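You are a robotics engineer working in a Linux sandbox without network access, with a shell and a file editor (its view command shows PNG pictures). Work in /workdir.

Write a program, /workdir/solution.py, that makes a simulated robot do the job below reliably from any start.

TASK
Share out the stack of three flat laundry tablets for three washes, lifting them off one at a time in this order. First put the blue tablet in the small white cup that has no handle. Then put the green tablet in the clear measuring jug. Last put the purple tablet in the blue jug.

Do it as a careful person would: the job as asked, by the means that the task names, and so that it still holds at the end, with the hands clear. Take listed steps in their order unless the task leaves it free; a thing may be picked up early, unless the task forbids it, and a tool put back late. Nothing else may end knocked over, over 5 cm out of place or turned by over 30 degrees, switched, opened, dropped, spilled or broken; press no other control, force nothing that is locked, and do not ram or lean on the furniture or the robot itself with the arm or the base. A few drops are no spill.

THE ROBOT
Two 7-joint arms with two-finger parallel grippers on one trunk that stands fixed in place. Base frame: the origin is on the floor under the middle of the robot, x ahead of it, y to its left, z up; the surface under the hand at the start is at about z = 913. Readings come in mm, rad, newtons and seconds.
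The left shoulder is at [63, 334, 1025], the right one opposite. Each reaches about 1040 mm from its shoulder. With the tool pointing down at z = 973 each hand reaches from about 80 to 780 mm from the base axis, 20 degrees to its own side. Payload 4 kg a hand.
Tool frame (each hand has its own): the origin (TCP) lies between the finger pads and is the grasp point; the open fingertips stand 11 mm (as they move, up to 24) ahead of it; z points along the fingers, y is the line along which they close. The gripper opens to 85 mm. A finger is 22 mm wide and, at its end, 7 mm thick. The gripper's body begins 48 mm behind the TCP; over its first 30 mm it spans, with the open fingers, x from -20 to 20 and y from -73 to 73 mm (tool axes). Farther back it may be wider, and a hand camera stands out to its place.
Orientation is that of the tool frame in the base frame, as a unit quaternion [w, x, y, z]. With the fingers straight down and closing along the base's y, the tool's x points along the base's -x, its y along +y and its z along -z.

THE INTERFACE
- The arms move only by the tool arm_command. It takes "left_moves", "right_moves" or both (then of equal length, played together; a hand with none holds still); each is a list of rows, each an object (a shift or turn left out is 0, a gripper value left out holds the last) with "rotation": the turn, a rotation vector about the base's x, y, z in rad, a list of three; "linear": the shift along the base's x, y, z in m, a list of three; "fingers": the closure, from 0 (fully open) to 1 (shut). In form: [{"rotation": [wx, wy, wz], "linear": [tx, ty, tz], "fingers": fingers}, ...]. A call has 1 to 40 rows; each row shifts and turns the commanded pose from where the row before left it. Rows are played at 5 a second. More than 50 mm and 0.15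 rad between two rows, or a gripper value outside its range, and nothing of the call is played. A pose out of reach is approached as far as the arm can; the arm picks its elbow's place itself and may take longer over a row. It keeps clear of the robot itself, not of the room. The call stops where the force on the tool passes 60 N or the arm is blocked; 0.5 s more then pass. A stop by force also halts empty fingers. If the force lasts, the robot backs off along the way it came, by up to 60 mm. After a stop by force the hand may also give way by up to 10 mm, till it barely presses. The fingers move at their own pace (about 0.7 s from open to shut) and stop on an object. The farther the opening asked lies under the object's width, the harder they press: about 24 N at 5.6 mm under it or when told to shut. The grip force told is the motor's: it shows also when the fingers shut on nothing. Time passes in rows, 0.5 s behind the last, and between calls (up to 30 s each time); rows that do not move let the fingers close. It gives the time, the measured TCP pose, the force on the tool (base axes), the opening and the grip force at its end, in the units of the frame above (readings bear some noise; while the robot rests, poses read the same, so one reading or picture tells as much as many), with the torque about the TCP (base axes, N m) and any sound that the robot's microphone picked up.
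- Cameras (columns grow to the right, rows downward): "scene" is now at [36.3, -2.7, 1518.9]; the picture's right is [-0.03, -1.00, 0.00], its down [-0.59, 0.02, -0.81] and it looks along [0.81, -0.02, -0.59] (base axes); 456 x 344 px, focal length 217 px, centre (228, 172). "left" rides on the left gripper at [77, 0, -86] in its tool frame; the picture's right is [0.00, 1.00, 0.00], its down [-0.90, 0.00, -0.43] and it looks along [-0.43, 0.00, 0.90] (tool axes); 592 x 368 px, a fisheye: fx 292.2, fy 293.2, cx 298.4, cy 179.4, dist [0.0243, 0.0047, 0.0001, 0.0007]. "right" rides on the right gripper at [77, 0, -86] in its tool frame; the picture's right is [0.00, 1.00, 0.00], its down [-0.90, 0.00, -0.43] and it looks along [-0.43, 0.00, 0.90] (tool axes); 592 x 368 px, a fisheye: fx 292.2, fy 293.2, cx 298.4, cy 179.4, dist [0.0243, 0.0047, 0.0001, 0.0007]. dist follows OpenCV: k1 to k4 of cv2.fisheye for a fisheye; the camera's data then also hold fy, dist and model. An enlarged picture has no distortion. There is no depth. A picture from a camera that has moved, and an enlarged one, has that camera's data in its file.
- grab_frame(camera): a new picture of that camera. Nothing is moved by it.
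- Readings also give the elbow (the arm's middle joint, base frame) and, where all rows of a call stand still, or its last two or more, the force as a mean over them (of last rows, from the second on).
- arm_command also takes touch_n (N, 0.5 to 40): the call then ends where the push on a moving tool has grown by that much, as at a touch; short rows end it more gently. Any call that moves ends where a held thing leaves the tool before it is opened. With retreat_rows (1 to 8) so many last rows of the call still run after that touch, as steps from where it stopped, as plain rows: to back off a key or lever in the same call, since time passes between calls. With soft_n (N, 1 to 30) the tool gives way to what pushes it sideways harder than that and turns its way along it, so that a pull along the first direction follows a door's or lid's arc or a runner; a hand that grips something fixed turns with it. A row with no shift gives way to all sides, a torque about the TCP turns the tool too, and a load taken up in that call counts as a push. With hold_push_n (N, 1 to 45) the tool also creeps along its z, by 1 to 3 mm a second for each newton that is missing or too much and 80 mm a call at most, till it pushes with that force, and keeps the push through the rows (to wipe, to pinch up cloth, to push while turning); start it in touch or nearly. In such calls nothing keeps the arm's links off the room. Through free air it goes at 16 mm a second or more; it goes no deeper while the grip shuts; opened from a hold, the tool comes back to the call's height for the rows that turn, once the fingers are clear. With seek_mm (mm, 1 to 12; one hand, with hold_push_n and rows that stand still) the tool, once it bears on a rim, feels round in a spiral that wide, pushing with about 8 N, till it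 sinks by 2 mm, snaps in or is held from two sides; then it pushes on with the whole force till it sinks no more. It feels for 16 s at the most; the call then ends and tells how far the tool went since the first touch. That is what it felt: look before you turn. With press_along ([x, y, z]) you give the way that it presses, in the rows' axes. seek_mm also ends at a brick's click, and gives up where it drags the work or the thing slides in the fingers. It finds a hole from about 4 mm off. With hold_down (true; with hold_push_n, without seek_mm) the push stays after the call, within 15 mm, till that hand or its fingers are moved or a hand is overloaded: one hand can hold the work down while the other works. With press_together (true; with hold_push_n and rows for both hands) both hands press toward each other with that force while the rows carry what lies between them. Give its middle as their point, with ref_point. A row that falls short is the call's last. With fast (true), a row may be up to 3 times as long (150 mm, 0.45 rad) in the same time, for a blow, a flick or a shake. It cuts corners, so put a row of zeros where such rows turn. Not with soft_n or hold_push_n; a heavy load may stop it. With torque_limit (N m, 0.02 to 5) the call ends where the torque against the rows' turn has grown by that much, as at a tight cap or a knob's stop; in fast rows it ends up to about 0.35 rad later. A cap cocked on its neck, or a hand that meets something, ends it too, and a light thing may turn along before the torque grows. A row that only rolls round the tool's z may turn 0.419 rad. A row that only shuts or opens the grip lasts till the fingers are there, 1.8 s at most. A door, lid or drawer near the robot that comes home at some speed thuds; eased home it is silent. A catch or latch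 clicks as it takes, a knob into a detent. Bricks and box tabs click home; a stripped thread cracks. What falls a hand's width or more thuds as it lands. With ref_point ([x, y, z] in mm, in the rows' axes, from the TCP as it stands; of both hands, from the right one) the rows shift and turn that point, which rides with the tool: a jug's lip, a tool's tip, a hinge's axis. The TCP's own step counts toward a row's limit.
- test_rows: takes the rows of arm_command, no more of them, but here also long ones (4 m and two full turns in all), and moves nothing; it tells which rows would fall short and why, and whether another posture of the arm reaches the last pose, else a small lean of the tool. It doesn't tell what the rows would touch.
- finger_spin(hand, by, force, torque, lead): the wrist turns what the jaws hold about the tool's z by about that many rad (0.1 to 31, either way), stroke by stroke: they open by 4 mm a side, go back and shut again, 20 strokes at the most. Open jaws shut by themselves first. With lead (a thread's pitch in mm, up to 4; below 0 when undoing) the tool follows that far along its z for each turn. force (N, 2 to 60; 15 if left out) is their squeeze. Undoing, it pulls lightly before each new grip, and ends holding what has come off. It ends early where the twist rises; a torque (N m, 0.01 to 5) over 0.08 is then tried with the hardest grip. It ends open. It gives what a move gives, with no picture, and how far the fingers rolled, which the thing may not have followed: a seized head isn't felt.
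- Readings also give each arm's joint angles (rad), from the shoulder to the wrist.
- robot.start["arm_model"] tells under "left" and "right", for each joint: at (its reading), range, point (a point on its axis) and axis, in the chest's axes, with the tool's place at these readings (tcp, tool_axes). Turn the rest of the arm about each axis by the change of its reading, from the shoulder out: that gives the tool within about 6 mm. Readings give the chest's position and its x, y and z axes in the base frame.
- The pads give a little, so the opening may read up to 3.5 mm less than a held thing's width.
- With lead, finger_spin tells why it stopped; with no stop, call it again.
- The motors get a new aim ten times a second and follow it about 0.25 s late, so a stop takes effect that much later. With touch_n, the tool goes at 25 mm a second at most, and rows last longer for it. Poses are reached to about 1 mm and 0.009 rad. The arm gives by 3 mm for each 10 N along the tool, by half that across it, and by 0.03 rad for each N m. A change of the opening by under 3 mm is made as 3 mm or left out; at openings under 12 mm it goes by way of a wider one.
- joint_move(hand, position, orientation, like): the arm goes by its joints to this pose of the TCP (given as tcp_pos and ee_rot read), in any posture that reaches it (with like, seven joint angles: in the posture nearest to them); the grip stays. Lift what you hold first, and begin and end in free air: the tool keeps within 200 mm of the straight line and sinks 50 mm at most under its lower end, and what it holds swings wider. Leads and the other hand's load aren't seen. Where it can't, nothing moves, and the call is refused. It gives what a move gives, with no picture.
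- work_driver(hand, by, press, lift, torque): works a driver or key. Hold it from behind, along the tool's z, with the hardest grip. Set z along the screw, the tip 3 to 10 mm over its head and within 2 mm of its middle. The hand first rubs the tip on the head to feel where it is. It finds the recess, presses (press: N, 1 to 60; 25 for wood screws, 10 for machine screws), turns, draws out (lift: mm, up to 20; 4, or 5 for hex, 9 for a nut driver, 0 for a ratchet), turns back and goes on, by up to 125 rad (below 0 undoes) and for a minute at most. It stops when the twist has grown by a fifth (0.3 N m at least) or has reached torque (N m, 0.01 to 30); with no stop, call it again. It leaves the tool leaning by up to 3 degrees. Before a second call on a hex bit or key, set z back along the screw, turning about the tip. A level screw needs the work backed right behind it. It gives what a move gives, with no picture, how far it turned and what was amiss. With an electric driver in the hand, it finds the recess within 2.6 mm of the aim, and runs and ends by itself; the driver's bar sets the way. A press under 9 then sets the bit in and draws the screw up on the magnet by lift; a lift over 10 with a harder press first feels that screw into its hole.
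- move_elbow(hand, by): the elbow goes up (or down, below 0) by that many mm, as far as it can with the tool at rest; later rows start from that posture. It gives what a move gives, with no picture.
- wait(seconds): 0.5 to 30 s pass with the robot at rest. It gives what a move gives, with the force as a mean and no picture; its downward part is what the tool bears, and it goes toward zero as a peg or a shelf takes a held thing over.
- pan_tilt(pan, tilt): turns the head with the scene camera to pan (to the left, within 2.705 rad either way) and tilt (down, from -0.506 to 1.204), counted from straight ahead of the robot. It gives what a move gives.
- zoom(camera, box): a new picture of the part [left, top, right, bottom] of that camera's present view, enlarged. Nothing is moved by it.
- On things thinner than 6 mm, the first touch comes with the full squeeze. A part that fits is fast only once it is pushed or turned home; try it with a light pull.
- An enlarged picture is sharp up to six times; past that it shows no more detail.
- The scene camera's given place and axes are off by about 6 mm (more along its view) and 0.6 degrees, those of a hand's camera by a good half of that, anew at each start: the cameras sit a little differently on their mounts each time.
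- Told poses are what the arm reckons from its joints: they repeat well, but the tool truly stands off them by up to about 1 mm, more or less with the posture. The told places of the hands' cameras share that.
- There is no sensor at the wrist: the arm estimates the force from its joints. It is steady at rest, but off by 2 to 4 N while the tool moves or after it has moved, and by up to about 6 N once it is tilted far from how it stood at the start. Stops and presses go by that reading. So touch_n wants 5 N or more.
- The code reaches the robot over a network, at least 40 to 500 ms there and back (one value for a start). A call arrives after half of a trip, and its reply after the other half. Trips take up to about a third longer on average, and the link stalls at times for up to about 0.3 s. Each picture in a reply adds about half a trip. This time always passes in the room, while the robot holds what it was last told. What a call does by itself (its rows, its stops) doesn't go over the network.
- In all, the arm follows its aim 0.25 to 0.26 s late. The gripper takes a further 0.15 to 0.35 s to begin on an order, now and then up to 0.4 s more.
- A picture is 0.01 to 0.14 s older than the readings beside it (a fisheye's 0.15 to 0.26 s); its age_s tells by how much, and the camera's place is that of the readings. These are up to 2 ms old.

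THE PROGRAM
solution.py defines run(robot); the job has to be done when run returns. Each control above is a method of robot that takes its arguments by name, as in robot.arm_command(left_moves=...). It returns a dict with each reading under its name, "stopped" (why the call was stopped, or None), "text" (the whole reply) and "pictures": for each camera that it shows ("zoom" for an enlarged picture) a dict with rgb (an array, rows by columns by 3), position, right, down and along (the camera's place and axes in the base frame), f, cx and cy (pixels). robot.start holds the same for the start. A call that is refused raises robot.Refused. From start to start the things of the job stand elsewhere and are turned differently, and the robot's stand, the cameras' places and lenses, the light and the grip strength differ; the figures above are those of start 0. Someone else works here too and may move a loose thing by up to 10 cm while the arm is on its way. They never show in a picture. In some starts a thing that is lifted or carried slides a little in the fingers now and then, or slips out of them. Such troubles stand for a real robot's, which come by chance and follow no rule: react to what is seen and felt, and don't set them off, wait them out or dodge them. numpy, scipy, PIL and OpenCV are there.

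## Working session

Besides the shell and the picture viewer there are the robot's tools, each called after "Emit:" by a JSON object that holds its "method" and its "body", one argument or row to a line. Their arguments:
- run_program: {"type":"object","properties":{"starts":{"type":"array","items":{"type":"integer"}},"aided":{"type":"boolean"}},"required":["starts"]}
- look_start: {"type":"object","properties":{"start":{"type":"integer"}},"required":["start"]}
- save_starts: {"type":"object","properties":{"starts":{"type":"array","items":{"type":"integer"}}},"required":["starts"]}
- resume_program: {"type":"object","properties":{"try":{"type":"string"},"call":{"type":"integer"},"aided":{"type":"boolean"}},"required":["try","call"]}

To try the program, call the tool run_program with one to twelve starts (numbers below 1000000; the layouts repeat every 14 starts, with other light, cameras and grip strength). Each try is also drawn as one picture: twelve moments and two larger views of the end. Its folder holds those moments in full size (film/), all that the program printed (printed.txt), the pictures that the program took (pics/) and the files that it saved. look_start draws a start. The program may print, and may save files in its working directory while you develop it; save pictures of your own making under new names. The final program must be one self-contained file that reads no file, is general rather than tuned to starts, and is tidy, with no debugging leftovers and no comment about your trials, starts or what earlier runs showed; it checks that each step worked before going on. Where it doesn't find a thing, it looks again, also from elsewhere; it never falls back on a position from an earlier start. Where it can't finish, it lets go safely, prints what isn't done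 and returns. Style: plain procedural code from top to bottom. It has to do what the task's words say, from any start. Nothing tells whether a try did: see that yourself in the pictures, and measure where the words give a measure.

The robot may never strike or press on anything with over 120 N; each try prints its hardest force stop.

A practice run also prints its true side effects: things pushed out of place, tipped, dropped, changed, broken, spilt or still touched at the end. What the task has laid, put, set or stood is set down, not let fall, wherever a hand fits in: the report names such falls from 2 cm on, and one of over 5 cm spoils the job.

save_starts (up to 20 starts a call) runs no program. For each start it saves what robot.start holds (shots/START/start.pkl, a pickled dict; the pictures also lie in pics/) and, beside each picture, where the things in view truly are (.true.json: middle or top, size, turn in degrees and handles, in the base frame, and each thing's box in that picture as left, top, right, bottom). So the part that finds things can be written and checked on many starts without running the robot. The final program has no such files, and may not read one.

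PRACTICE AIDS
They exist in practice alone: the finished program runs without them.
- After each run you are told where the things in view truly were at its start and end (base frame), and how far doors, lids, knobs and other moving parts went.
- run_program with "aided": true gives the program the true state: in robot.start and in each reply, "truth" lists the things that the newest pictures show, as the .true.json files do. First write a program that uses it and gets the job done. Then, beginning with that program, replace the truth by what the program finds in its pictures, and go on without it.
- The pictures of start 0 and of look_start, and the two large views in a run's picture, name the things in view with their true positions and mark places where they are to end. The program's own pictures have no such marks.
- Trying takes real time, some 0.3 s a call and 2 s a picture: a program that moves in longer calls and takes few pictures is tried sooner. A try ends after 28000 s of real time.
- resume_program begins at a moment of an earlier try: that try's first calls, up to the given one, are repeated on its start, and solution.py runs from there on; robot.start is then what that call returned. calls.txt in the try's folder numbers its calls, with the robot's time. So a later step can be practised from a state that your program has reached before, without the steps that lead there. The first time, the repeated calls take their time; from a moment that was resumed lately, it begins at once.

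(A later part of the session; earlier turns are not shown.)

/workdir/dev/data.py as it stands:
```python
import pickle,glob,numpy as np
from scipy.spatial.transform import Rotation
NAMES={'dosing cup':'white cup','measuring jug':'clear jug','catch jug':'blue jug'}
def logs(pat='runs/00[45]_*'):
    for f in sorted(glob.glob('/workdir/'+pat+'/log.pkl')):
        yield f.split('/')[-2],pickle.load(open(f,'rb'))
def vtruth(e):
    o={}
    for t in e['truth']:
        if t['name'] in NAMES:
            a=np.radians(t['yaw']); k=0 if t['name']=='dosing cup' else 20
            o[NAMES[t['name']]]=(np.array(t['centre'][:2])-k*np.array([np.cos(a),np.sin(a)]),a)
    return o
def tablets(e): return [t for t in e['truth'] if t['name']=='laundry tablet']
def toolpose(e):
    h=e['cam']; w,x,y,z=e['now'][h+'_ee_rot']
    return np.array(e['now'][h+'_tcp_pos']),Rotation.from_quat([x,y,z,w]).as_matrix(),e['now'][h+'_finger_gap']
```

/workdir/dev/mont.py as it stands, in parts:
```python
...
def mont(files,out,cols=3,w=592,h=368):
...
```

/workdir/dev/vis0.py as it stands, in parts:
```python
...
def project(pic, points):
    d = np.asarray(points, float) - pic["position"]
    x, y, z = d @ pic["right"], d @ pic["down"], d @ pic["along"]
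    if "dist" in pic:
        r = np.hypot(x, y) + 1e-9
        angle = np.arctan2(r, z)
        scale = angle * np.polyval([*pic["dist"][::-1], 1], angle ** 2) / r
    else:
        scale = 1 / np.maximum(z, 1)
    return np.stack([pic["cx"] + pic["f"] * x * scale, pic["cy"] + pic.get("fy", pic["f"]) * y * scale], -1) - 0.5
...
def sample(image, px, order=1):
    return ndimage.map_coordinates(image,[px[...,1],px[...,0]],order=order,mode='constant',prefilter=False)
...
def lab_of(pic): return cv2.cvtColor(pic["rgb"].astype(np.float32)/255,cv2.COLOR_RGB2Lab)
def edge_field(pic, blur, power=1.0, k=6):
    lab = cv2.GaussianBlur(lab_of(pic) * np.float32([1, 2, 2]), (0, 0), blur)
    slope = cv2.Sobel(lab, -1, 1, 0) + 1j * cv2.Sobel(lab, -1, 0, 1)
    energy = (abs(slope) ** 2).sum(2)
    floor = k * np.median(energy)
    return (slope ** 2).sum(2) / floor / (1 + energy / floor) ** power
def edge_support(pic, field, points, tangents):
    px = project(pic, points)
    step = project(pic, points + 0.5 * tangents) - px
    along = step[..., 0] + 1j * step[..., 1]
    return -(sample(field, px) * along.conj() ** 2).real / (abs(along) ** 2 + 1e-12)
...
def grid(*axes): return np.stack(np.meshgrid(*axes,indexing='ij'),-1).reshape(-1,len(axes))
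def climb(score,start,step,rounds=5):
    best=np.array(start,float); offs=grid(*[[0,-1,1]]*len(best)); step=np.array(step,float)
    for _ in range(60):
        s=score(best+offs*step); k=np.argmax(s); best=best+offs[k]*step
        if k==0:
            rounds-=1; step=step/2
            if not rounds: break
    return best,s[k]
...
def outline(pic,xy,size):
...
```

View /workdir/view/a.png

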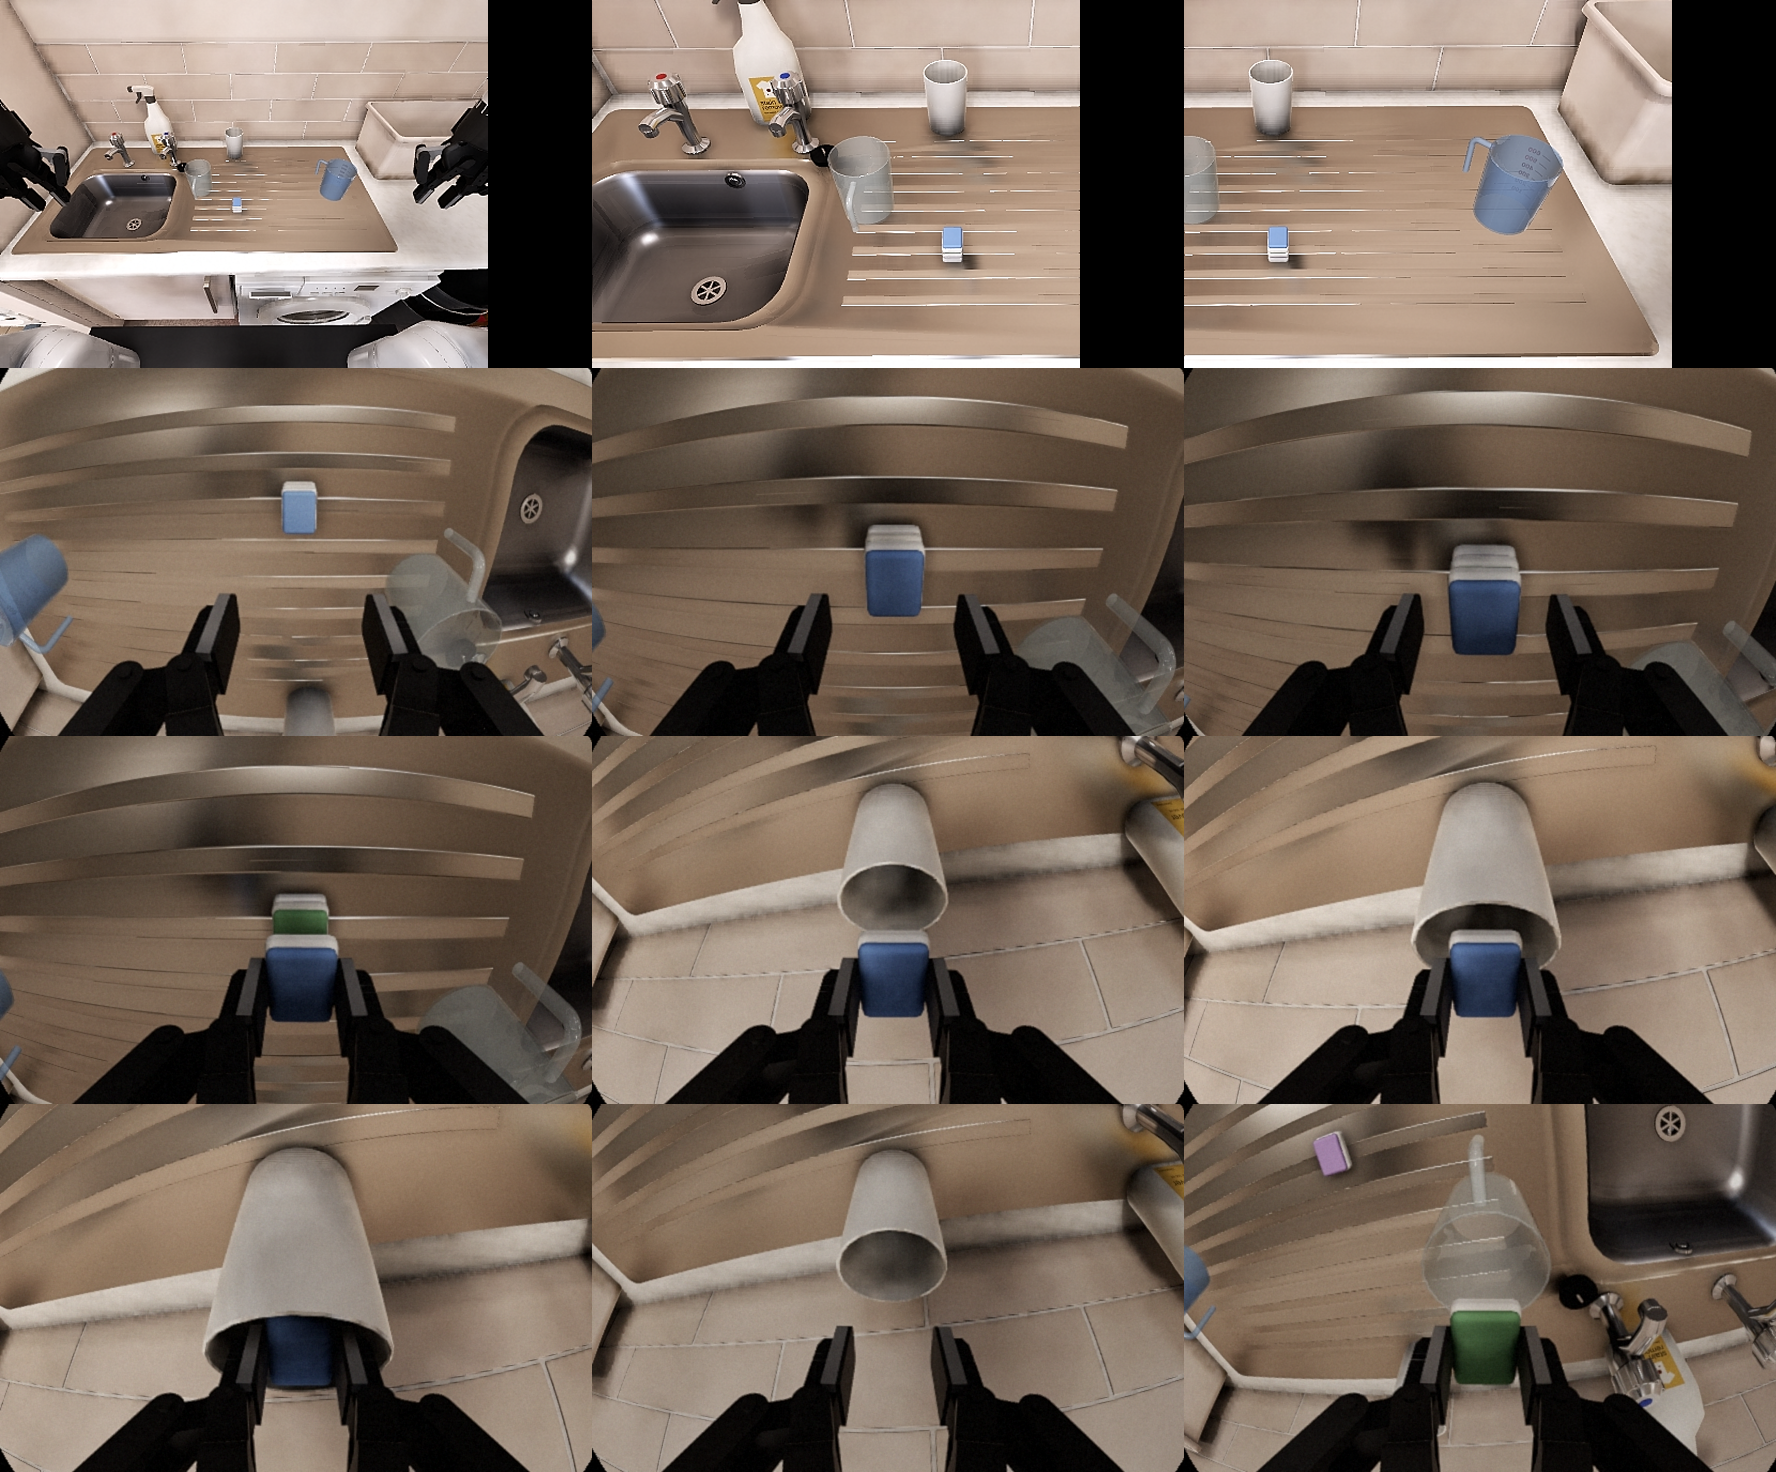

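```bash
cd /workdir; cat > /tmp/b.py <<'E'
import sys,time; sys.path.insert(0,'dev')
from data import *; from vis0 import *
cal=pickle.load(open('/tmp/cal.pkl','rb'))
print(list(cal.items())[:3])
SIZE={'white cup':(37,33.5,118),'clear jug':(44,38,110),'blue jug':(49.3,42.5,120)}
names=list(SIZE)
def fit(pic,xy,size,span):
    coarse=edge_field(pic,2.0,1.0); fine=edge_field(pic,0.9,1.0)
    def score(f): return lambda xy: edge_support(pic,f,*outline(pic,xy,size)).mean(1)
    a=np.arange(-span,span+.1,2.5); g=xy+grid(a,a); s=score(coarse)(g)
    best,v=climb(score(fine),g[np.argmax(s)],1.5,4)
    far=np.linalg.norm(g-best,axis=1)>25
    b2,v2=climb(score(fine),g[far][np.argmax(s[far])],1.5,4)
    return best,v,v2
for n,L in logs():
    out=[]
    for e in L:
        if e['tag'][:-1] in('over','near','in','done'):
            k=int(e['tag'][-1]); vt=vtruth(e)
            if names[k] not in vt: continue
            p,R,gap=toolpose(e); pic=dict(e['pic']); c=cal[(n,e['cam'])] if (n,e['cam']) in cal else cal[n,e['cam']]
            pic['position']=p+R@(np.array([77,0,-86.5])+c)
            t=time.time(); b,v,v2=fit(pic,vt[names[k]][0]+[7.3,-11.1],SIZE[names[k]],120)
            d=(b-vt[names[k]][0]); yaw=np.arctan2(-R[0,1],R[1,1]); d=[d@[np.cos(yaw),np.sin(yaw)],d@[-np.sin(yaw),np.cos(yaw)]]
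            out.append('%s %.0f,%.0f %.2f/%.2f'%(e['tag'][0]+e['tag'][-1],*d,v,v2))
    print(n[9:],' | '.join(out))
print(time.time()-t)
E
python3 /tmp/b.py
```

```text
[(('004_start0', 'left'), array([ 3.5013964 , -0.77697687, -0.37246938])), (('004_start0', 'right'), array([ 1.10299709,  2.4       , -1.9903803 ])), (('004_start10', 'left'), array([-4.7245595 , -0.53685668,  6.66755959]))]
0 o0 3,-1 0.75/0.24 | n0 3,-2 0.61/0.22 | i0 2,-1 0.68/0.27 | d0 1,0 0.80/0.25 | o1 0,-0 0.58/0.19 | n1 0,-0 0.40/0.20 | i1 1,-0 0.53/0.25 | d1 -3,-0 0.63/0.24 | o2 -2,-0 0.71/0.19 | n2 2,1 0.56/0.21 | i2 2,1 0.65/0.22 | d2 -2,-0 0.79/0.21
10 o0 2,-0 0.68/0.28 | n0 0,-1 0.48/0.22 | i0 0,-0 0.60/0.32 | d0 1,0 0.73/0.26 | o1 2,0 0.60/0.27 | n1 1,0 0.50/0.29 | i1 -0,0 0.52/0.30 | d1 1,1 0.69/0.42 | o2 -6,1 0.85/0.22
11 o0 2,1 0.67/0.25 | n0 1,1 0.50/0.29 | i0 1,0 0.65/0.22 | d0 -0,1 0.77/0.27 | o1 0,1 0.57/0.34 | n1 -1,-0 0.43/0.27 | i1 1,1 0.49/0.29 | d1 -0,0 0.64/0.25 | o2 1,-1 0.81/0.21 | n2 2,-1 0.56/0.23 | i2 1,-0 0.65/0.21 | d2 1,-0 0.81/0.21
12 o0 2,1 0.75/0.29 | n0 2,-1 0.51/0.26 | i0 1,-0 0.57/0.33 | d0 1,0 0.79/0.23 | o1 3,2 0.63/0.19 | n1 5,1 0.40/0.15 | i1 4,2 0.48/0.30 | d1 2,1 0.67/0.18 | o2 -1,-1 0.76/0.27 | n2 -1,-1 0.64/0.35 | i2 -0,-0 0.66/0.28 | d2 -0,-1 0.80/0.50
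1 o0 0,-0 0.80/0.30 | n0 -0,0 0.60/0.30 | i0 -1,-1 0.59/0.37 | d0 -1,-1 0.91/0.33 | o1 0,-1 0.58/0.22 | n1 2,-0 0.46/0.30 | i1 -2,-0 0.45/0.27 | d1 -3,-1 0.52/0.20 | o2 1,1 0.83/0.30 | n2 -0,1 0.63/0.36 | i2 -0,0 0.79/0.36 | d2 0,1 0.92/0.08
13 o0 3,2 0.74/0.23 | n0 1,1 0.59/0.31 | i0 1,0 0.69/0.33 | d0 1,1 0.85/0.36 | o1 2,1 0.55/0.20 | n1 1,1 0.41/0.19 | i1 -1,1 0.52/0.13 | d1 1,1 0.62/0.17 | o2 -0,1 0.71/0.19 | n2 -1,0 0.58/0.31 | i2 -0,-0 0.69/0.43 | d2 -2,-1 0.82/0.23
2 o0 3,1 0.73/0.20 | n0 2,0 0.60/0.26 | i0 -0,-0 0.64/0.14 | d0 3,2 0.77/0.18 | o1 1,2 0.48/0.29 | n1 -1,1 0.47/0.24 | i1 -1,0 0.50/0.23 | d1 1,2 0.55/0.21 | o2 2,-1 0.77/0.28 | n2 0,0 0.62/0.29 | i2 0,0 0.74/0.27 | d2 -0,-0 0.89/0.31
3 o0 2,2 0.75/0.23 | n0 1,2 0.57/0.25 | i0 1,1 0.64/0.26 | d0 1,2 0.80/0.23 | o1 2,-0 0.58/0.23 | n1 3,-0 0.41/0.23 | i1 -0,0 0.52/0.17 | d1 -2,0 0.64/0.20 | o2 3,1 0.75/0.24 | n2 1,0 0.55/0.25 | i2 -0,1 0.68/0.30 | d2 -1,1 0.79/0.21
4 o0 2,2 0.85/0.28 | n0 1,1 0.63/0.27 | i0 1,0 0.75/0.42 | d0 0,1 0.90/0.26 | o1 2,-0 0.56/0.29 | n1 -0,0 0.46/0.26 | i1 -0,1 0.52/0.20 | d1 1,0 0.64/0.23 | o2 1,0 0.76/0.25 | n2 1,1 0.59/0.26 | i2 1,0 0.66/0.26 | d2 1,0 0.78/0.24
5 o0 2,-2 0.80/0.30 | n0 0,-1 0.61/0.33 | i0 1,-1 0.70/0.40 | d0 1,-2 0.90/0.32 | o1 2,0 0.58/0.23 | n1 -1,-0 0.48/0.37 | i1 -1,-0 0.52/0.24 | d1 -1,-0 0.65/0.22 | o2 -0,1 0.81/0.29 | n2 0,-0 0.67/0.40 | i2 -1,0 0.72/0.35 | d2 -2,1 0.90/0.55
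6 o0 1,0 0.77/0.22 | n0 1,0 0.58/0.27 | i0 1,1 0.66/0.33 | d0 -1,-0 0.88/0.25 | o1 -2,-1 0.51/0.42 | n1 -2,-0 0.42/0.32 | i1 -2,0 0.51/0.32 | d1 -1,-0 0.70/0.38 | o2 -1,-0 0.74/0.31 | n2 1,-2 0.59/0.25 | i2 -1,0 0.71/0.33 | d2 0,-0 0.84/0.41
7 o0 1,-1 0.75/0.34 | n0 0,-0 0.57/0.31 | i0 1,-0 0.67/0.33 | d0 1,-0 0.84/0.33 | o1 1,0 0.56/0.30 | n1 -1,-0 0.42/0.21 | i1 -1,0 0.54/0.22 | d1 0,0 0.59/0.22 | o2 -1,0 0.83/0.25 | n2 -2,0 0.64/0.20 | i2 -1,0 0.70/0.28 | d2 -2,0 0.87/0.26
8 o0 1,0 0.84/0.19 | n0 1,0 0.62/0.26 | i0 1,0 0.69/0.33 | d0 -1,1 0.91/0.37 | o1 -2,1 0.62/0.21 | n1 1,1 0.49/0.21 | i1 0,0 0.57/0.22 | d1 1,-0 0.67/0.23 | o2 3,-2 0.81/0.29 | n2 2,-2 0.66/0.25 | i2 2,-1 0.72/0.33 | d2 -0,0 0.90/0.31
9 o0 2,-0 0.69/0.20 | n0 2,1 0.56/0.17 | i0 2,-0 0.59/0.21 | d0 3,1 0.74/0.20 | o1 2,1 0.51/0.19 | n1 3,0 0.36/0.20 | i1 1,0 0.40/0.21 | d1 1,1 0.57/0.19 | o2 -0,1 0.73/0.31 | n2 -1,1 0.60/0.23 | i2 -1,1 0.69/0.28 | d2 -1,2 0.86/0.21
0.14989519119262695
```

```bash
cd /workdir; cat > dev/e4.py <<'E'
import numpy as np, pickle
from scipy.spatial.transform import Rotation
TOP=913.; TIP=23.5
SIDE={'left':1,'right':-1}
NOW={}; LOG=[]
VES={'dosing cup':(0,1031),'measuring jug':(20,1023),'catch jug':(20,1033)}
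def shoulder(h): return np.array([63,334*SIDE[h],1025.])
def unit(a): return np.array([np.cos(a),np.sin(a)])
def frame(yaw,lean): return (Rotation.from_rotvec([lean[1],-lean[0],0])*Rotation.from_euler('z',yaw)).as_matrix()*[-1,1,-1]
def tool(h):
    w,x,y,z=NOW[h+'_ee_rot']; return np.array(NOW[h+'_tcp_pos']),Rotation.from_quat([x,y,z,w]).as_matrix()
def pose(h):
    p,R=tool(h); z=R[:,2]; lean=z[:2]/np.sinc(np.arccos(min(1,-z[2]))/np.pi)
    y=frame(0,lean).T@R[:,1]; yaw=np.arctan2(y[0],y[1])
    return np.array([*(p+TIP*z),SIDE[h]*((SIDE[h]*yaw+1.9)%(2*np.pi)-1.9),*lean])
def bearing(h,p): d=np.array(p[:2])-shoulder(h)[:2]; return np.arctan2(d[1],d[0])
def in_reach(h,tip,lean): return np.linalg.norm(tip-333*frame(0,lean)[:,2]-shoulder(h))<712
def eased(h,tip,lean):
    for extra in np.arange(0,1,0.03):
        l=lean+extra*unit(bearing(h,tip))
        if in_reach(h,tip,l): break
    return l
def rows_to(h,tip,yaw,lean,step=40,gap=None,n=None):
    a=pose(h); b=np.array([*tip,yaw,*lean]); d=b-a
    n=n or int(np.ceil(max((np.linalg.norm(d[:3])+TIP*np.linalg.norm(d[4:]))/step,np.hypot(d[3],np.linalg.norm(d[4:]))/0.125,1)))
    p0,R0=tool(h); rows=[]
    for q in np.linspace(a,b,n+1)[1:]:
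        R=frame(q[3],q[4:]); p=q[:3]-TIP*R[:,2]
        rows.append({'linear':((p-p0)/1000).tolist(),'rotation':Rotation.from_matrix(R@R0.T).as_rotvec().tolist()}); R0=R; p0=p
        if gap is not None: rows[-1]['fingers']=1-gap/85.3
    return rows
def move(robot,h,tip,yaw,lean=(0,0),step=40,gap=None,drop=False,**kw):
    tip=np.array(tip,float); lean=eased(h,tip,np.array(lean,float)); rows=rows_to(h,tip,yaw,lean,step,gap)
    if drop: rows[max(0,len(rows)-4)]['fingers']=1-42/85.3
    r=robot.arm_command(**{h+'_moves':rows},**kw); NOW.update(r)
    e=pose(h)-[*tip,yaw,*lean]
    if r['stopped'] or np.linalg.norm(e[:3])>2.5 or abs(e[3:]).max()>0.02: print('  MOVE',h,tip.round(),e.round(2),r['stopped'])
    return r
def grip(robot,h,gap):
    NOW.update(robot.arm_command(**{h+'_moves':[{'fingers':1-gap/85.3}]})); return NOW[h+'_finger_gap']
def snap(robot,cam,tag,box=None):
    r=robot.zoom(camera=cam,box=box) if box else robot.grab_frame(camera=cam)
    LOG.append(dict(tag=tag,cam=cam,pic=list(r['pictures'].values())[0],truth=r['truth'],now={k:v for k,v in NOW.items() if k not in('pictures','truth','text','arm_model')}))
    return r
def box_at(P,p,half):
    d=np.array(p)-P['position']; z=d@P['along']
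    u=P['cx']+P['f']*(d@P['right'])/z; v=P['cy']+P['f']*(d@P['down'])/z; w=P['f']*half/z
    return [float(u-w*1.3256),float(v-w),float(u+w*1.3256),float(v+w)]
def rim(r,name,old=None):
    for t in r['truth']:
        if t['name']==name:
            a=np.radians(t['yaw']); return np.append(np.array(t['centre'][:2])-VES[name][0]*np.array([np.cos(a),np.sin(a)]),VES[name][1])
    return old
def tablet(r,ves):
    return [t for t in r['truth'] if t['name']=='laundry tablet' and t['centre'][2]>905 and all(np.linalg.norm(np.array(t['centre'][:2])-v[:2])>36 for v in ves.values())]
def park(robot,h): move(robot,h,[250,320*SIDE[h],1230],0.45*SIDE[h],gap=30)
def fit_yaw(h,c,yaw): a=bearing(h,c); s=SIDE[h]; return a+s*((s*(yaw-a)-0.17)%np.pi+0.17)
def job(robot):
    NOW.update(robot.start); rng=np.random.default_rng(int(abs(NOW['left_tcp_pos'][0]*10+robot.start['pictures']['scene']['f']*100)))
    NOW.update(robot.arm_command(**{h+'_moves':rows_to(h,np.array([250,320*SIDE[h],1230.]),0.45*SIDE[h],(0,0),gap=30,n=8) for h in SIDE}))
    NOW.update(robot.pan_tilt(pan=0.0,tilt=0.8))
    r=snap(robot,'scene','survey'); P=r['pictures']['scene']
    ves={n:rim(r,n) for n in VES}
    for y in (210,-210): snap(robot,'scene','tile',box_at(P,[600,y,940],290))
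    for n in VES: snap(robot,'scene','vzoom',box_at(P,ves[n]-[0,0,60],120))
    home=np.array(max(tablet(r,ves),key=lambda t:t['centre'][2])['centre'])
    for k,name in enumerate(VES):
        h='left' if ves[name][1]>-20 else 'right'; s=SIDE[h]
        for cycle in range(4):
            r=snap(robot,'scene',f'wide{k}',box_at(P,[600,210*(1 if cycle==0 or spot[1]>0 else -1) if cycle else 210*np.sign(home[1]+.1),940],290)); ts=tablet(r,ves)
            away=[t for t in ts if np.linalg.norm(np.array(t['centre'][:2])-home[:2])>8]
            if len(ts)<3-k: print('lost',ts); return
            t=max(away or ts,key=lambda t:t['centre'][2]); c=np.array(t['centre'])
            if cycle: print(' lean %d: moved'%np.degrees(l),(c-spot)[:2].round(),'tilt',t['tilt'],t['foot_top_z'])
            snap(robot,'scene',f'zoom{k}',box_at(P,c,100))
            if min(np.linalg.norm(c[:2]-v[:2]) for v in ves.values())<105 or c[0]>680: print('too near'); move(robot,h,[c[0],c[1],1085],bearing(h,c)+s*.2,gap=46); snap(robot,h,f'hover{k}'); return
            yaw=fit_yaw(h,c,np.radians(t['yaw'])); high=t['foot_top_z'][1]-t['foot_top_z'][0]
            move(robot,h,[c[0],c[1],1085],yaw,gap=46); snap(robot,h,f'hover{k}')
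            move(robot,h,[c[0],c[1],t['foot_top_z'][1]+25],yaw); r=snap(robot,h,f'low{k}')
            if high>35: print('on end'); return
            if not any(np.linalg.norm(np.array(t['centre'])-c)<4 for t in tablet(r,ves)): print('moved'); return
            move(robot,h,[c[0],c[1],t['foot_top_z'][1]-(8 if high<20 else 16)],yaw,step=5,touch_n=8); snap(robot,h,f'around{k}')
            g=grip(robot,h,25 if high<20 else 6)
            move(robot,h,[c[0],c[1],1085],yaw,step=30)
            if cycle==3: break
            for _ in range(2000):
                spot=np.array([rng.uniform(400,620),rng.uniform(home[1]-330,home[1]+80),1085])
                if min(np.linalg.norm(spot[:2]-v[:2]) for v in ves.values())>150 and np.linalg.norm(spot[:2]-home[:2])>90 and spot[1]*s>-190: break
            b=bearing(h,spot); l=np.radians(rng.uniform(0,28) if cycle<2 else rng.uniform(45,70))
            if cycle==2: spot[2]=1060 if False else 1120
            move(robot,h,spot,b+s*.17,l*unit(b),step=25,drop=cycle==0)
            grip(robot,h,46); move(robot,h,spot+[0,0,60],b+s*.17); park(robot,h)
        v=ves[name]; b=bearing(h,v); vy=b+s*.17; lean=0.2*unit(b)
        for _ in range(3): lean=eased(h,v-80*frame(0,lean)[:,2],0.2*unit(b))
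        z=frame(0,lean)[:,2]
        move(robot,h,v-80*z,vy,lean,step=30); move(robot,h,v-25*z,vy,lean,step=15); move(robot,h,v+(15 if k==0 else 25)*z,vy,lean,step=5,touch_n=8)
        snap(robot,h,f'in{k}'); grip(robot,h,g+5); move(robot,h,v-80*z,vy,lean,step=15)
        tip=np.array([*(v[:2]-50*unit(b)),1170]); move(robot,h,tip,vy,lean)
        for _ in range(4):
            lean=eased(h,tip,np.zeros(2)); tip[:2]=v[:2]-20*unit(b)-(frame(b+np.pi,lean)@[77,0,-110])[:2]
        move(robot,h,tip,b+s*np.pi,lean,gap=55); snap(robot,h,f'top{k}'); print('top',np.degrees(np.linalg.norm(lean)).round(),NOW[h+'_elbow'],NOW[h+'_joint angles'])
        park(robot,h)
def run(robot):
    try: job(robot)
    finally: pickle.dump(LOG,open('log.pkl','wb'))
E
cp dev/e4.py solution.py; cat > /tmp/c.py <<'E'
import sys; sys.path.insert(0,'dev')
from data import *
for n,L in logs():
    e=L[2]; vt=vtruth(e); st=np.array(tablets(e)[0]['centre'][:2]); o=[]
    for k,(v,a) in vt.items():
        d=v-st; m=min(np.linalg.norm(st+np.clip((u-st)@d/(d@d),0,1)*d-u) for kk,(u,_) in vt.items() if kk!=k)
        o.append('%s %s h%d pass %d'%(k[:5],d.round(),np.degrees(a),m))
    print(n[9:],st,sorted(o))
E
python3 /tmp/c.py
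```

```text
0 [530.  20.] ['blue  [ 243. -213.] h-36 pass 169', 'clear [259.  -1.] h-154 pass 212', 'white [320. 228.] h180 pass 151']
10 [ 480. -180.] ['blue  [ -34. -152.] h150 pass 217', 'clear [204. -86.] h134 pass 153', 'white [230. 348.] h55 pass 155']
11 [480.  20.] ['blue  [ 266. -199.] h9 pass 204', 'clear [191. 113.] h-171 pass 114', 'white [300. 146.] h-1 pass 18']
12 [480. -30.] ['blue  [  26. -367.] h156 pass 273', 'clear [272.  24.] h-39 pass 309', 'white [223. 330.] h-170 pass 212']
1 [480.  20.] ['blue  [ 198. -310.] h-65 pass 211', 'clear [227.  39.] h90 pass 170', 'white [ 96. 189.] h-77 pass 184']
13 [530.  20.] ['blue  [ 159. -173.] h-138 pass 174', 'clear [303.  92.] h-111 pass 89', 'white [118. 129.] h72 pass 188']
2 [480.  20.] ['blue  [  72. -352.] h39 pass 162', 'clear [ 92. 134.] h175 pass 238', 'white [299.  15.] h80 pass 129']
3 [530.  70.] ['blue  [205.  12.] h110 pass 214', 'clear [ 274. -207.] h129 pass 133', 'white [305. 202.] h-68 pass 102']
4 [530.  20.] ['blue  [ 309. -235.] h164 pass 68', 'clear [172. -44.] h-152 pass 142', 'white [128. 115.] h52 pass 147']
5 [480.  70.] ['blue  [-117. -338.] h81 pass 208', 'clear [ 245. -174.] h45 pass 201', 'white [162. 132.] h93 pass 289']
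6 [480.  20.] ['blue  [ 222. -378.] h133 pass 22', 'clear [  91. -200.] h145 pass 211', 'white [106. 183.] h161 pass 220']
7 [480.  20.] ['blue  [ 161. -311.] h-20 pass 196', 'clear [251. -56.] h-78 pass 122', 'white [191.  83.] h26 pass 151']
8 [480.  20.] ['blue  [ 119. -176.] h118 pass 197', 'clear [262. -32.] h4 pass 138', 'white [157. 120.] h135 pass 184']
9 [480.  70.] ['blue  [   1. -372.] h-33 pass 282', 'clear [ 283. -147.] h168 pass 302', 'white [299. 185.] h93 pass 273']
```

Emit:
{"method": "run_program", "body": {
  "starts": [100,101,102,103],
  "aided": true
}}

```text
start 100: the program ran to its end; ended at 68 s after 51 calls; force stops 0; side effects: none; picture: runs/006_start100/film.png
truly, at the start (base frame, mm): laundry tablet middle [480.0, 20.0, 940.0], turned 180.0 degrees; dosing cup middle [779.0, 35.0, 972.0], turned 80.0 degrees; laundry tablet middle [480.0, 20.0, 929.0], turned 180.0 degrees; measuring jug middle [552.0, 156.0, 968.0], turned 175.0 degrees; laundry tablet middle [480.0, 20.0, 918.0], turned 180.0 degrees; catch jug middle [568.0, -319.0, 973.0], turned 39.0 degrees; cold tap handle middle [724.0, 290.0, 1038.0], turned to 0.0 degrees (shut 0.0, open 180.0)
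truly, at the end (base frame, mm): 
truly, parts that move: cold tap handle turns from 0 (shut) to 180 (open) degrees: 0 at the start, 0 to 0 on the way, 0 at the end; detergent drawer slides from 0 (shut) to 150 (open) mm: 0 at the start, 0 to 0 on the way, 0 at the end; washer start button slides from 0 (shut) to 3 (open) mm: -0 at the start, -0 to -0 on the way, -0 at the end; washer programme dial turns from 0 (shut) to 300 (open) degrees: 0 at the start, 0 to 0 on the way, 0 at the end
 lean 22: moved [83. 15.] tilt 0 [913.0, 924.0]
 lean 23: moved [ 49. -55.] tilt 0 [913.0, 924.0]
lost []

start 101: the program ran to its end; ended at 138 s after 99 calls; force stops 0; side effects: none; picture: runs/006_start101/film.png
truly, at the start (base frame, mm): laundry tablet middle [530.0, 70.0, 940.0], turned 180.0 degrees; dosing cup middle [835.0, 272.0, 972.0], turned -68.0 degrees; laundry tablet middle [530.0, 70.0, 929.0], turned 180.0 degrees; measuring jug middle [791.0, -121.0, 968.0], turned 129.0 degrees; laundry tablet middle [530.0, 70.0, 918.0], turned 180.0 degrees; catch jug middle [728.0, 101.0, 973.0], turned 110.0 degrees
truly, at the end (base frame, mm): 
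truly, parts that move: cold tap handle turns from 0 (shut) to 180 (open) degrees: 0 at the start, 0 to 0 on the way, 0 at the end; detergent drawer slides from 0 (shut) to 150 (open) mm: 0 at the start, 0 to 0 on the way, 0 at the end; washer spin speed button slides from 0 (shut) to 3 (open) mm: -0 at the start, -0 to -0 on the way, -0 at the end; washer extra rinse button slides from 0 (shut) to 3 (open) mm: -0 at the start, -0 to -0 on the way, -0 at the end; washer start button slides from 0 (shut) to 3 (open) mm: -0 at the start, -0 to -0 on the way, -0 at the end; washer programme dial turns from 0 (shut) to 300 (open) degrees: 0 at the start, 0 to 0 on the way, 0 at the end; stain remover trigger turns from 0 (shut) to 24 (open) degrees: -0 at the start, -0 to -0 on the way, -0 at the end; hot tap handle turns from 0 (shut) to 180 (open) degrees: 0 at the start, 0 to 0 on the way, 0 at the end
 lean 3: moved [60. 10.] tilt 0 [913.0, 924.0]
 lean 22: moved [20. 55.] tilt 180 [913.0, 924.0]
 lean 53: moved [  49. -264.] tilt 0 [913.0, 924.0]
top 33.0 [337.0, 296.1, 1339.9] [0.143, 0.721, 0.276, 0.499, -0.234, 1.367, 0.072]
 lean 5: moved [30. 42.] tilt 180 [913.0, 924.0]
lost []

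start 102: the program ran to its end; ended at 47 s after 37 calls; force stops 0; side effects: none; picture: runs/006_start102/film.png
truly, at the start (base frame, mm): laundry tablet middle [530.0, 20.0, 940.0], turned 180.0 degrees; dosing cup middle [658.0, 135.0, 972.0], turned 52.0 degrees; laundry tablet middle [530.0, 20.0, 929.0], turned 180.0 degrees; measuring jug middle [684.0, -33.0, 968.0], turned -152.0 degrees; laundry tablet middle [530.0, 20.0, 918.0], turned 180.0 degrees; catch jug middle [820.0, -209.0, 973.0], turned 164.0 degrees
truly, at the end (base frame, mm): 
truly, parts that move: cold tap handle turns from 0 (shut) to 180 (open) degrees: 0 at the start, 0 to 0 on the way, 0 at the end; detergent drawer slides from 0 (shut) to 150 (open) mm: 0 at the start, 0 to 0 on the way, 0 at the end; washer spin speed button slides from 0 (shut) to 3 (open) mm: -0 at the start, -0 to -0 on the way, -0 at the end; washer extra rinse button slides from 0 (shut) to 3 (open) mm: -0 at the start, -0 to -0 on the way, -0 at the end; washer start button slides from 0 (shut) to 3 (open) mm: -0 at the start, -0 to -0 on the way, -0 at the end
 lean 13: moved [32. 58.] tilt 0 [913.0, 924.0]
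  MOVE left [ 614.  -86. 1085.] [-0.87  2.12  1.57  0.    0.    0.  ] None
  MOVE left [ 614.  -86. 1085.] [-0.15 -1.02 -2.35 -0.   -0.   -0.  ] None
lost []

start 103: the program ran to its end; ended at 42 s after 37 calls; force stops 0; side effects: none; picture: runs/006_start103/film.png
truly, at the start (base frame, mm): laundry tablet middle [480.0, 70.0, 940.0], turned 180.0 degrees; dosing cup middle [642.0, 202.0, 972.0], turned 93.0 degrees; laundry tablet middle [480.0, 70.0, 929.0], turned 180.0 degrees; measuring jug middle [739.0, -90.0, 968.0], turned 45.0 degrees; laundry tablet middle [480.0, 70.0, 918.0], turned 180.0 degrees; catch jug middle [366.0, -248.0, 973.0], turned 81.0 degrees
truly, at the end (base frame, mm): 
truly, parts that move: cold tap handle turns from 0 (shut) to 180 (open) degrees: 0 at the start, 0 to 0 on the way, 0 at the end; detergent drawer slides from 0 (shut) to 150 (open) mm: 0 at the start, 0 to 0 on the way, 0 at the end; washer spin speed button slides from 0 (shut) to 3 (open) mm: -0 at the start, -0 to -0 on the way, -0 at the end; washer extra rinse button slides from 0 (shut) to 3 (open) mm: -0 at the start, -0 to -0 on the way, -0 at the end; washer start button slides from 0 (shut) to 3 (open) mm: -0 at the start, -0 to -0 on the way, -0 at the end
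 lean 9: moved [70. -5.] tilt 0 [913.0, 924.0]
lost []
```

View /workdir/runs/006_start102/film.png

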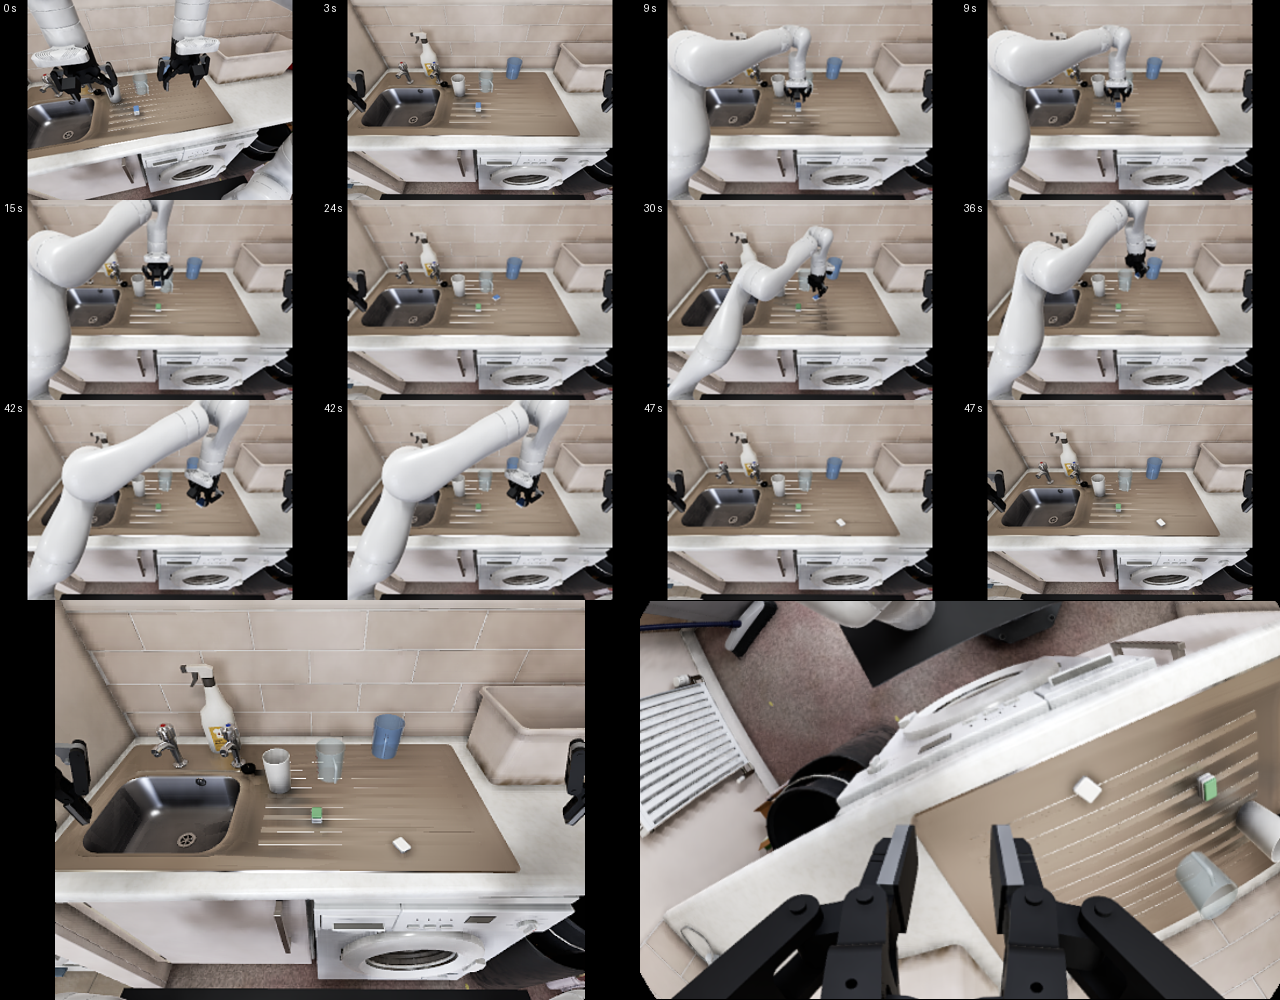

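```bash
cd /workdir; cat > /tmp/a.py <<'E'
import sys; sys.path.insert(0,'dev')
from data import *; from mont import mont; import cv2
ims=[]
for n,L in logs('runs/006_*'):
    ims.append(L[-1]['pic']['rgb'][...,::-1].copy()); print(n,L[-1]['tag'],[(t['name'],t['centre']) for t in L[-1]['truth']])
    if '101' in n:
        sel=[e for e in L if (e['tag'] in('zoom0','hover0','low0','around0') and any(t['tilt']==180 for t in tablets(e))) or e['tag']=='top0']
for e in sel: ims.append(e['pic']['rgb'][...,::-1].copy())
mont(ims,'view/a.png',3)
E
python3 /tmp/a.py
```

```text
006_start100 wide0 []
006_start101 wide1 []
006_start102 wide0 []
006_start103 wide0 []
```

View /workdir/view/a.png

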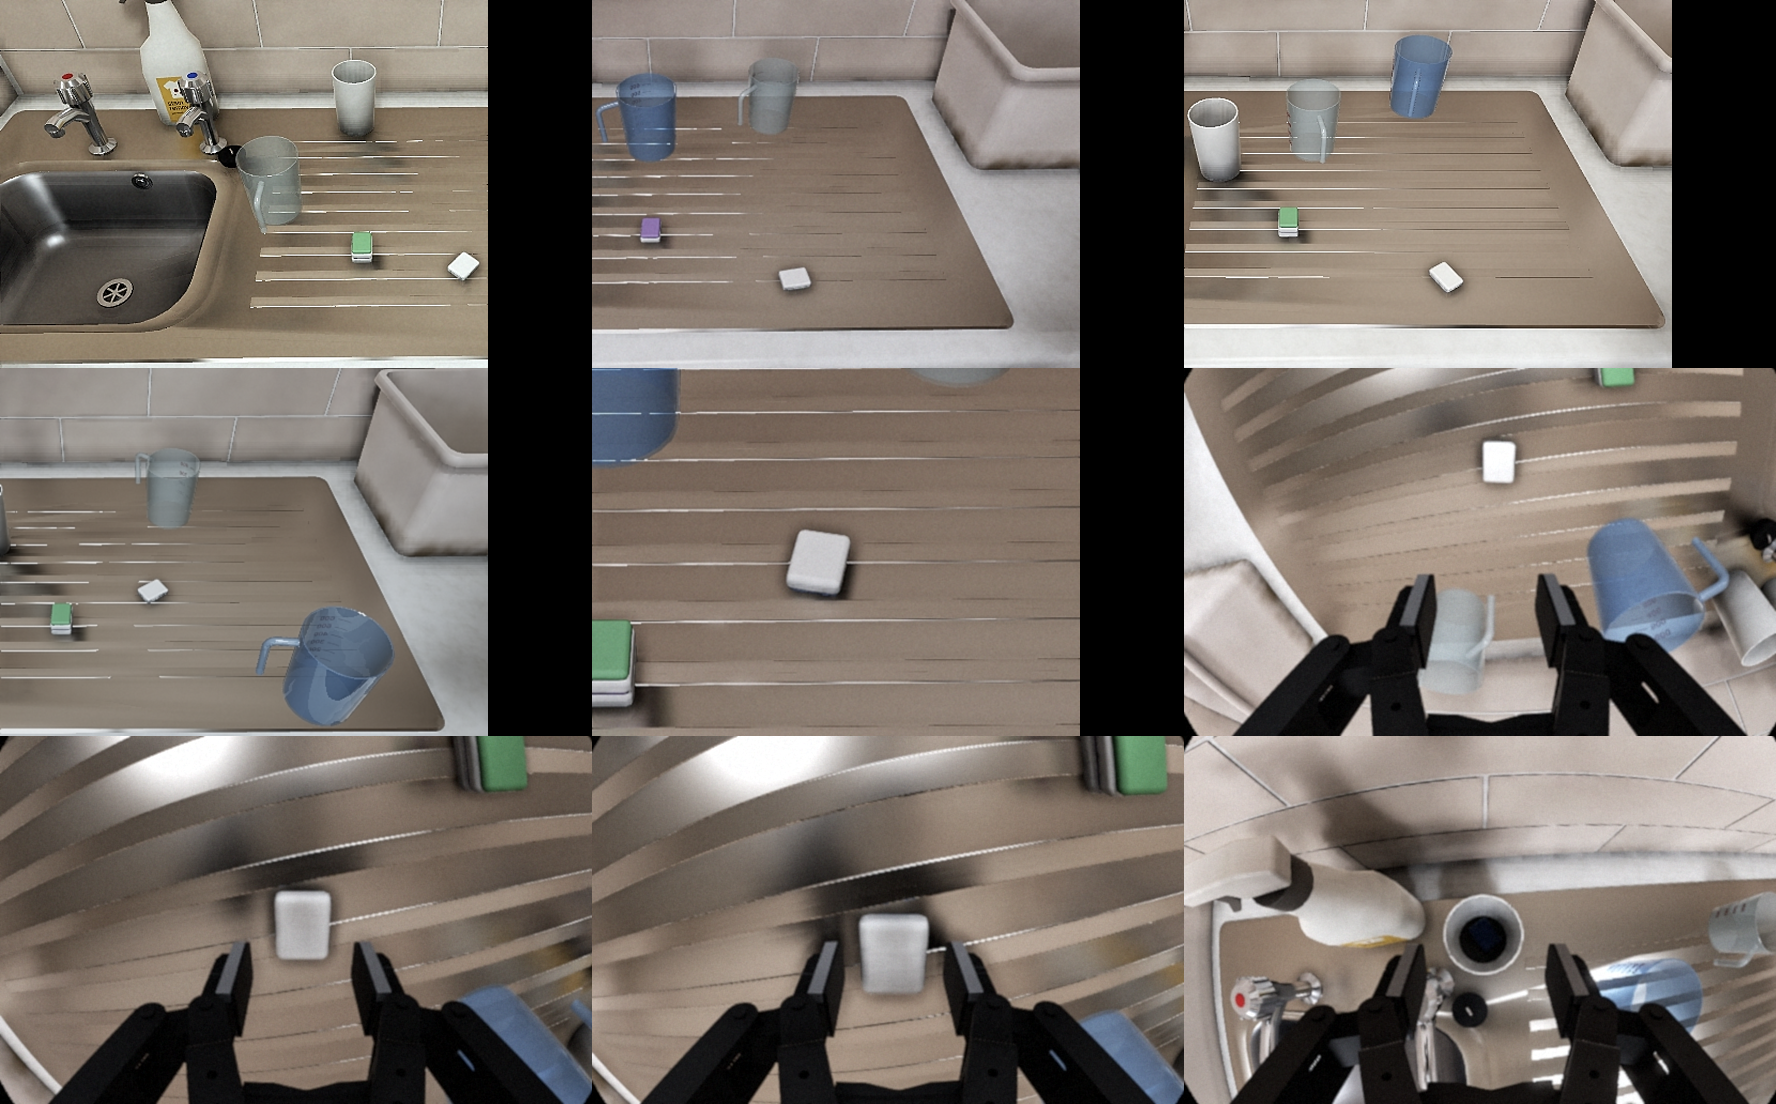

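```bash
cd /workdir; cat > /tmp/d.py <<'E'
import sys; sys.path.insert(0,'dev')
from data import *; from vis0 import *
for n,L in logs('runs/006_*'):
    for e in L:
        if e['tag'][:-1] in('zoom','hover','low','around','wide'):
            for t in tablets(e):
                if t['tilt']==180:
                    pic=e['pic']; lab=lab_of(pic); c=np.array(t['centre'])+[0,0,5]
                    a=np.linspace(0,6.28,24); ring=c+np.c_[36*np.cos(a),36*np.sin(a),0*a]
                    f=lambda P: np.median(np.stack([sample(lab[...,i],project(pic,P)) for i in range(3)],-1),0).round()
                    print(n,e['tag'],t['yaw'],f(c+(ring-c)*.1),f(ring),np.median(lab[...,0]).round())
    e=L[-1]; lab=lab_of(e['pic'])
E
python3 /tmp/d.py
```

```text
006_start101 wide0 -12.0 [83.  1. -1.] [49.  4.  9.] 54.0
006_start101 zoom0 -12.0 [82.  1. -1.] [49.  4.  9.] 50.0
006_start101 hover0 -12.0 [100.   0.  -0.] [67.  4.  9.] 54.0
006_start101 low0 -12.0 [72.  1. -0.] [45.  3.  8.] 41.0
006_start101 around0 -12.0 [70.  1. -1.] [41.  2.  6.] 47.0
006_start101 wide1 -8.0 [84.  1. -1.] [50.  4.  8.] 54.0
006_start101 zoom1 -8.0 [83.  1. -2.] [50.  4.  8.] 53.0
006_start101 hover1 -8.0 [99. -1. -0.] [55.  3.  7.] 52.0
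006_start101 low1 -8.0 [71.  0. -1.] [49.  3.  8.] 41.0
006_start101 around1 -8.0 [38.  0.  1.] [24.  1.  3.] 35.0
```

Emit:
{"method": "save_starts", "body": {
  "starts": [200,201,202,203,204,205,206,207,208,209,210,211,212,213,214,215,216,217,218,219]
}}

```text
shots/200: start.pkl, pics/000_scene.true.json, pics/000_right.true.json, pics/000_left.true.json
shots/201: start.pkl, pics/000_scene.true.json, pics/000_right.true.json, pics/000_left.true.json
shots/202: start.pkl, pics/000_scene.true.json, pics/000_right.true.json, pics/000_left.true.json
shots/203: start.pkl, pics/000_scene.true.json, pics/000_right.true.json, pics/000_left.true.json
shots/204: start.pkl, pics/000_scene.true.json, pics/000_right.true.json, pics/000_left.true.json
shots/205: start.pkl, pics/000_scene.true.json, pics/000_right.true.json, pics/000_left.true.json
shots/206: start.pkl, pics/000_scene.true.json, pics/000_right.true.json, pics/000_left.true.json
shots/207: start.pkl, pics/000_scene.true.json, pics/000_right.true.json, pics/000_left.true.json
shots/208: start.pkl, pics/000_scene.true.json, pics/000_right.true.json, pics/000_left.true.json
shots/209: start.pkl, pics/000_scene.true.json, pics/000_right.true.json, pics/000_left.true.json
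shots/210: start.pkl, pics/000_scene.true.json, pics/000_right.true.json, pics/000_left.true.json
shots/211: start.pkl, pics/000_scene.true.json, pics/000_right.true.json, pics/000_left.true.json
shots/212: start.pkl, pics/000_scene.true.json, pics/000_right.true.json, pics/000_left.true.json
shots/213: start.pkl, pics/000_scene.true.json, pics/000_right.true.json, pics/000_left.true.json
shots/214: start.pkl, pics/000_scene.true.json, pics/000_right.true.json, pics/000_left.true.json
shots/215: start.pkl, pics/000_scene.true.json, pics/000_right.true.json, pics/000_left.true.json
shots/216: start.pkl, pics/000_scene.true.json, pics/000_right.true.json, pics/000_left.true.json
shots/217: start.pkl, pics/000_scene.true.json, pics/000_right.true.json, pics/000_left.true.json
shots/218: start.pkl, pics/000_scene.true.json, pics/000_right.true.json, pics/000_left.true.json
shots/219: start.pkl, pics/000_scene.true.json, pics/000_right.true.json, pics/000_left.true.json
```

Emit:
{"method": "save_starts", "body": {
  "starts": [220,221,222,223,224,225,226,227,228,229,230,231,232,233,234,235,236,237,238,239]
}}

```text
shots/220: start.pkl, pics/000_scene.true.json, pics/000_right.true.json, pics/000_left.true.json
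shots/221: start.pkl, pics/000_scene.true.json, pics/000_right.true.json, pics/000_left.true.json
shots/222: start.pkl, pics/000_scene.true.json, pics/000_right.true.json, pics/000_left.true.json
shots/223: start.pkl, pics/000_scene.true.json, pics/000_right.true.json, pics/000_left.true.json
shots/224: start.pkl, pics/000_scene.true.json, pics/000_right.true.json, pics/000_left.true.json
shots/225: start.pkl, pics/000_scene.true.json, pics/000_right.true.json, pics/000_left.true.json
shots/226: start.pkl, pics/000_scene.true.json, pics/000_right.true.json, pics/000_left.true.json
shots/227: start.pkl, pics/000_scene.true.json, pics/000_right.true.json, pics/000_left.true.json
shots/228: start.pkl, pics/000_scene.true.json, pics/000_right.true.json, pics/000_left.true.json
shots/229: start.pkl, pics/000_scene.true.json, pics/000_right.true.json, pics/000_left.true.json
shots/230: start.pkl, pics/000_scene.true.json, pics/000_right.true.json, pics/000_left.true.json
shots/231: start.pkl, pics/000_scene.true.json, pics/000_right.true.json, pics/000_left.true.json
shots/232: start.pkl, pics/000_scene.true.json, pics/000_right.true.json, pics/000_left.true.json
shots/233: start.pkl, pics/000_scene.true.json, pics/000_right.true.json, pics/000_left.true.json
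shots/234: start.pkl, pics/000_scene.true.json, pics/000_right.true.json, pics/000_left.true.json
shots/235: start.pkl, pics/000_scene.true.json, pics/000_right.true.json, pics/000_left.true.json
shots/236: start.pkl, pics/000_scene.true.json, pics/000_right.true.json, pics/000_left.true.json
shots/237: start.pkl, pics/000_scene.true.json, pics/000_right.true.json, pics/000_left.true.json
shots/238: start.pkl, pics/000_scene.true.json, pics/000_right.true.json, pics/000_left.true.json
shots/239: start.pkl, pics/000_scene.true.json, pics/000_right.true.json, pics/000_left.true.json
```

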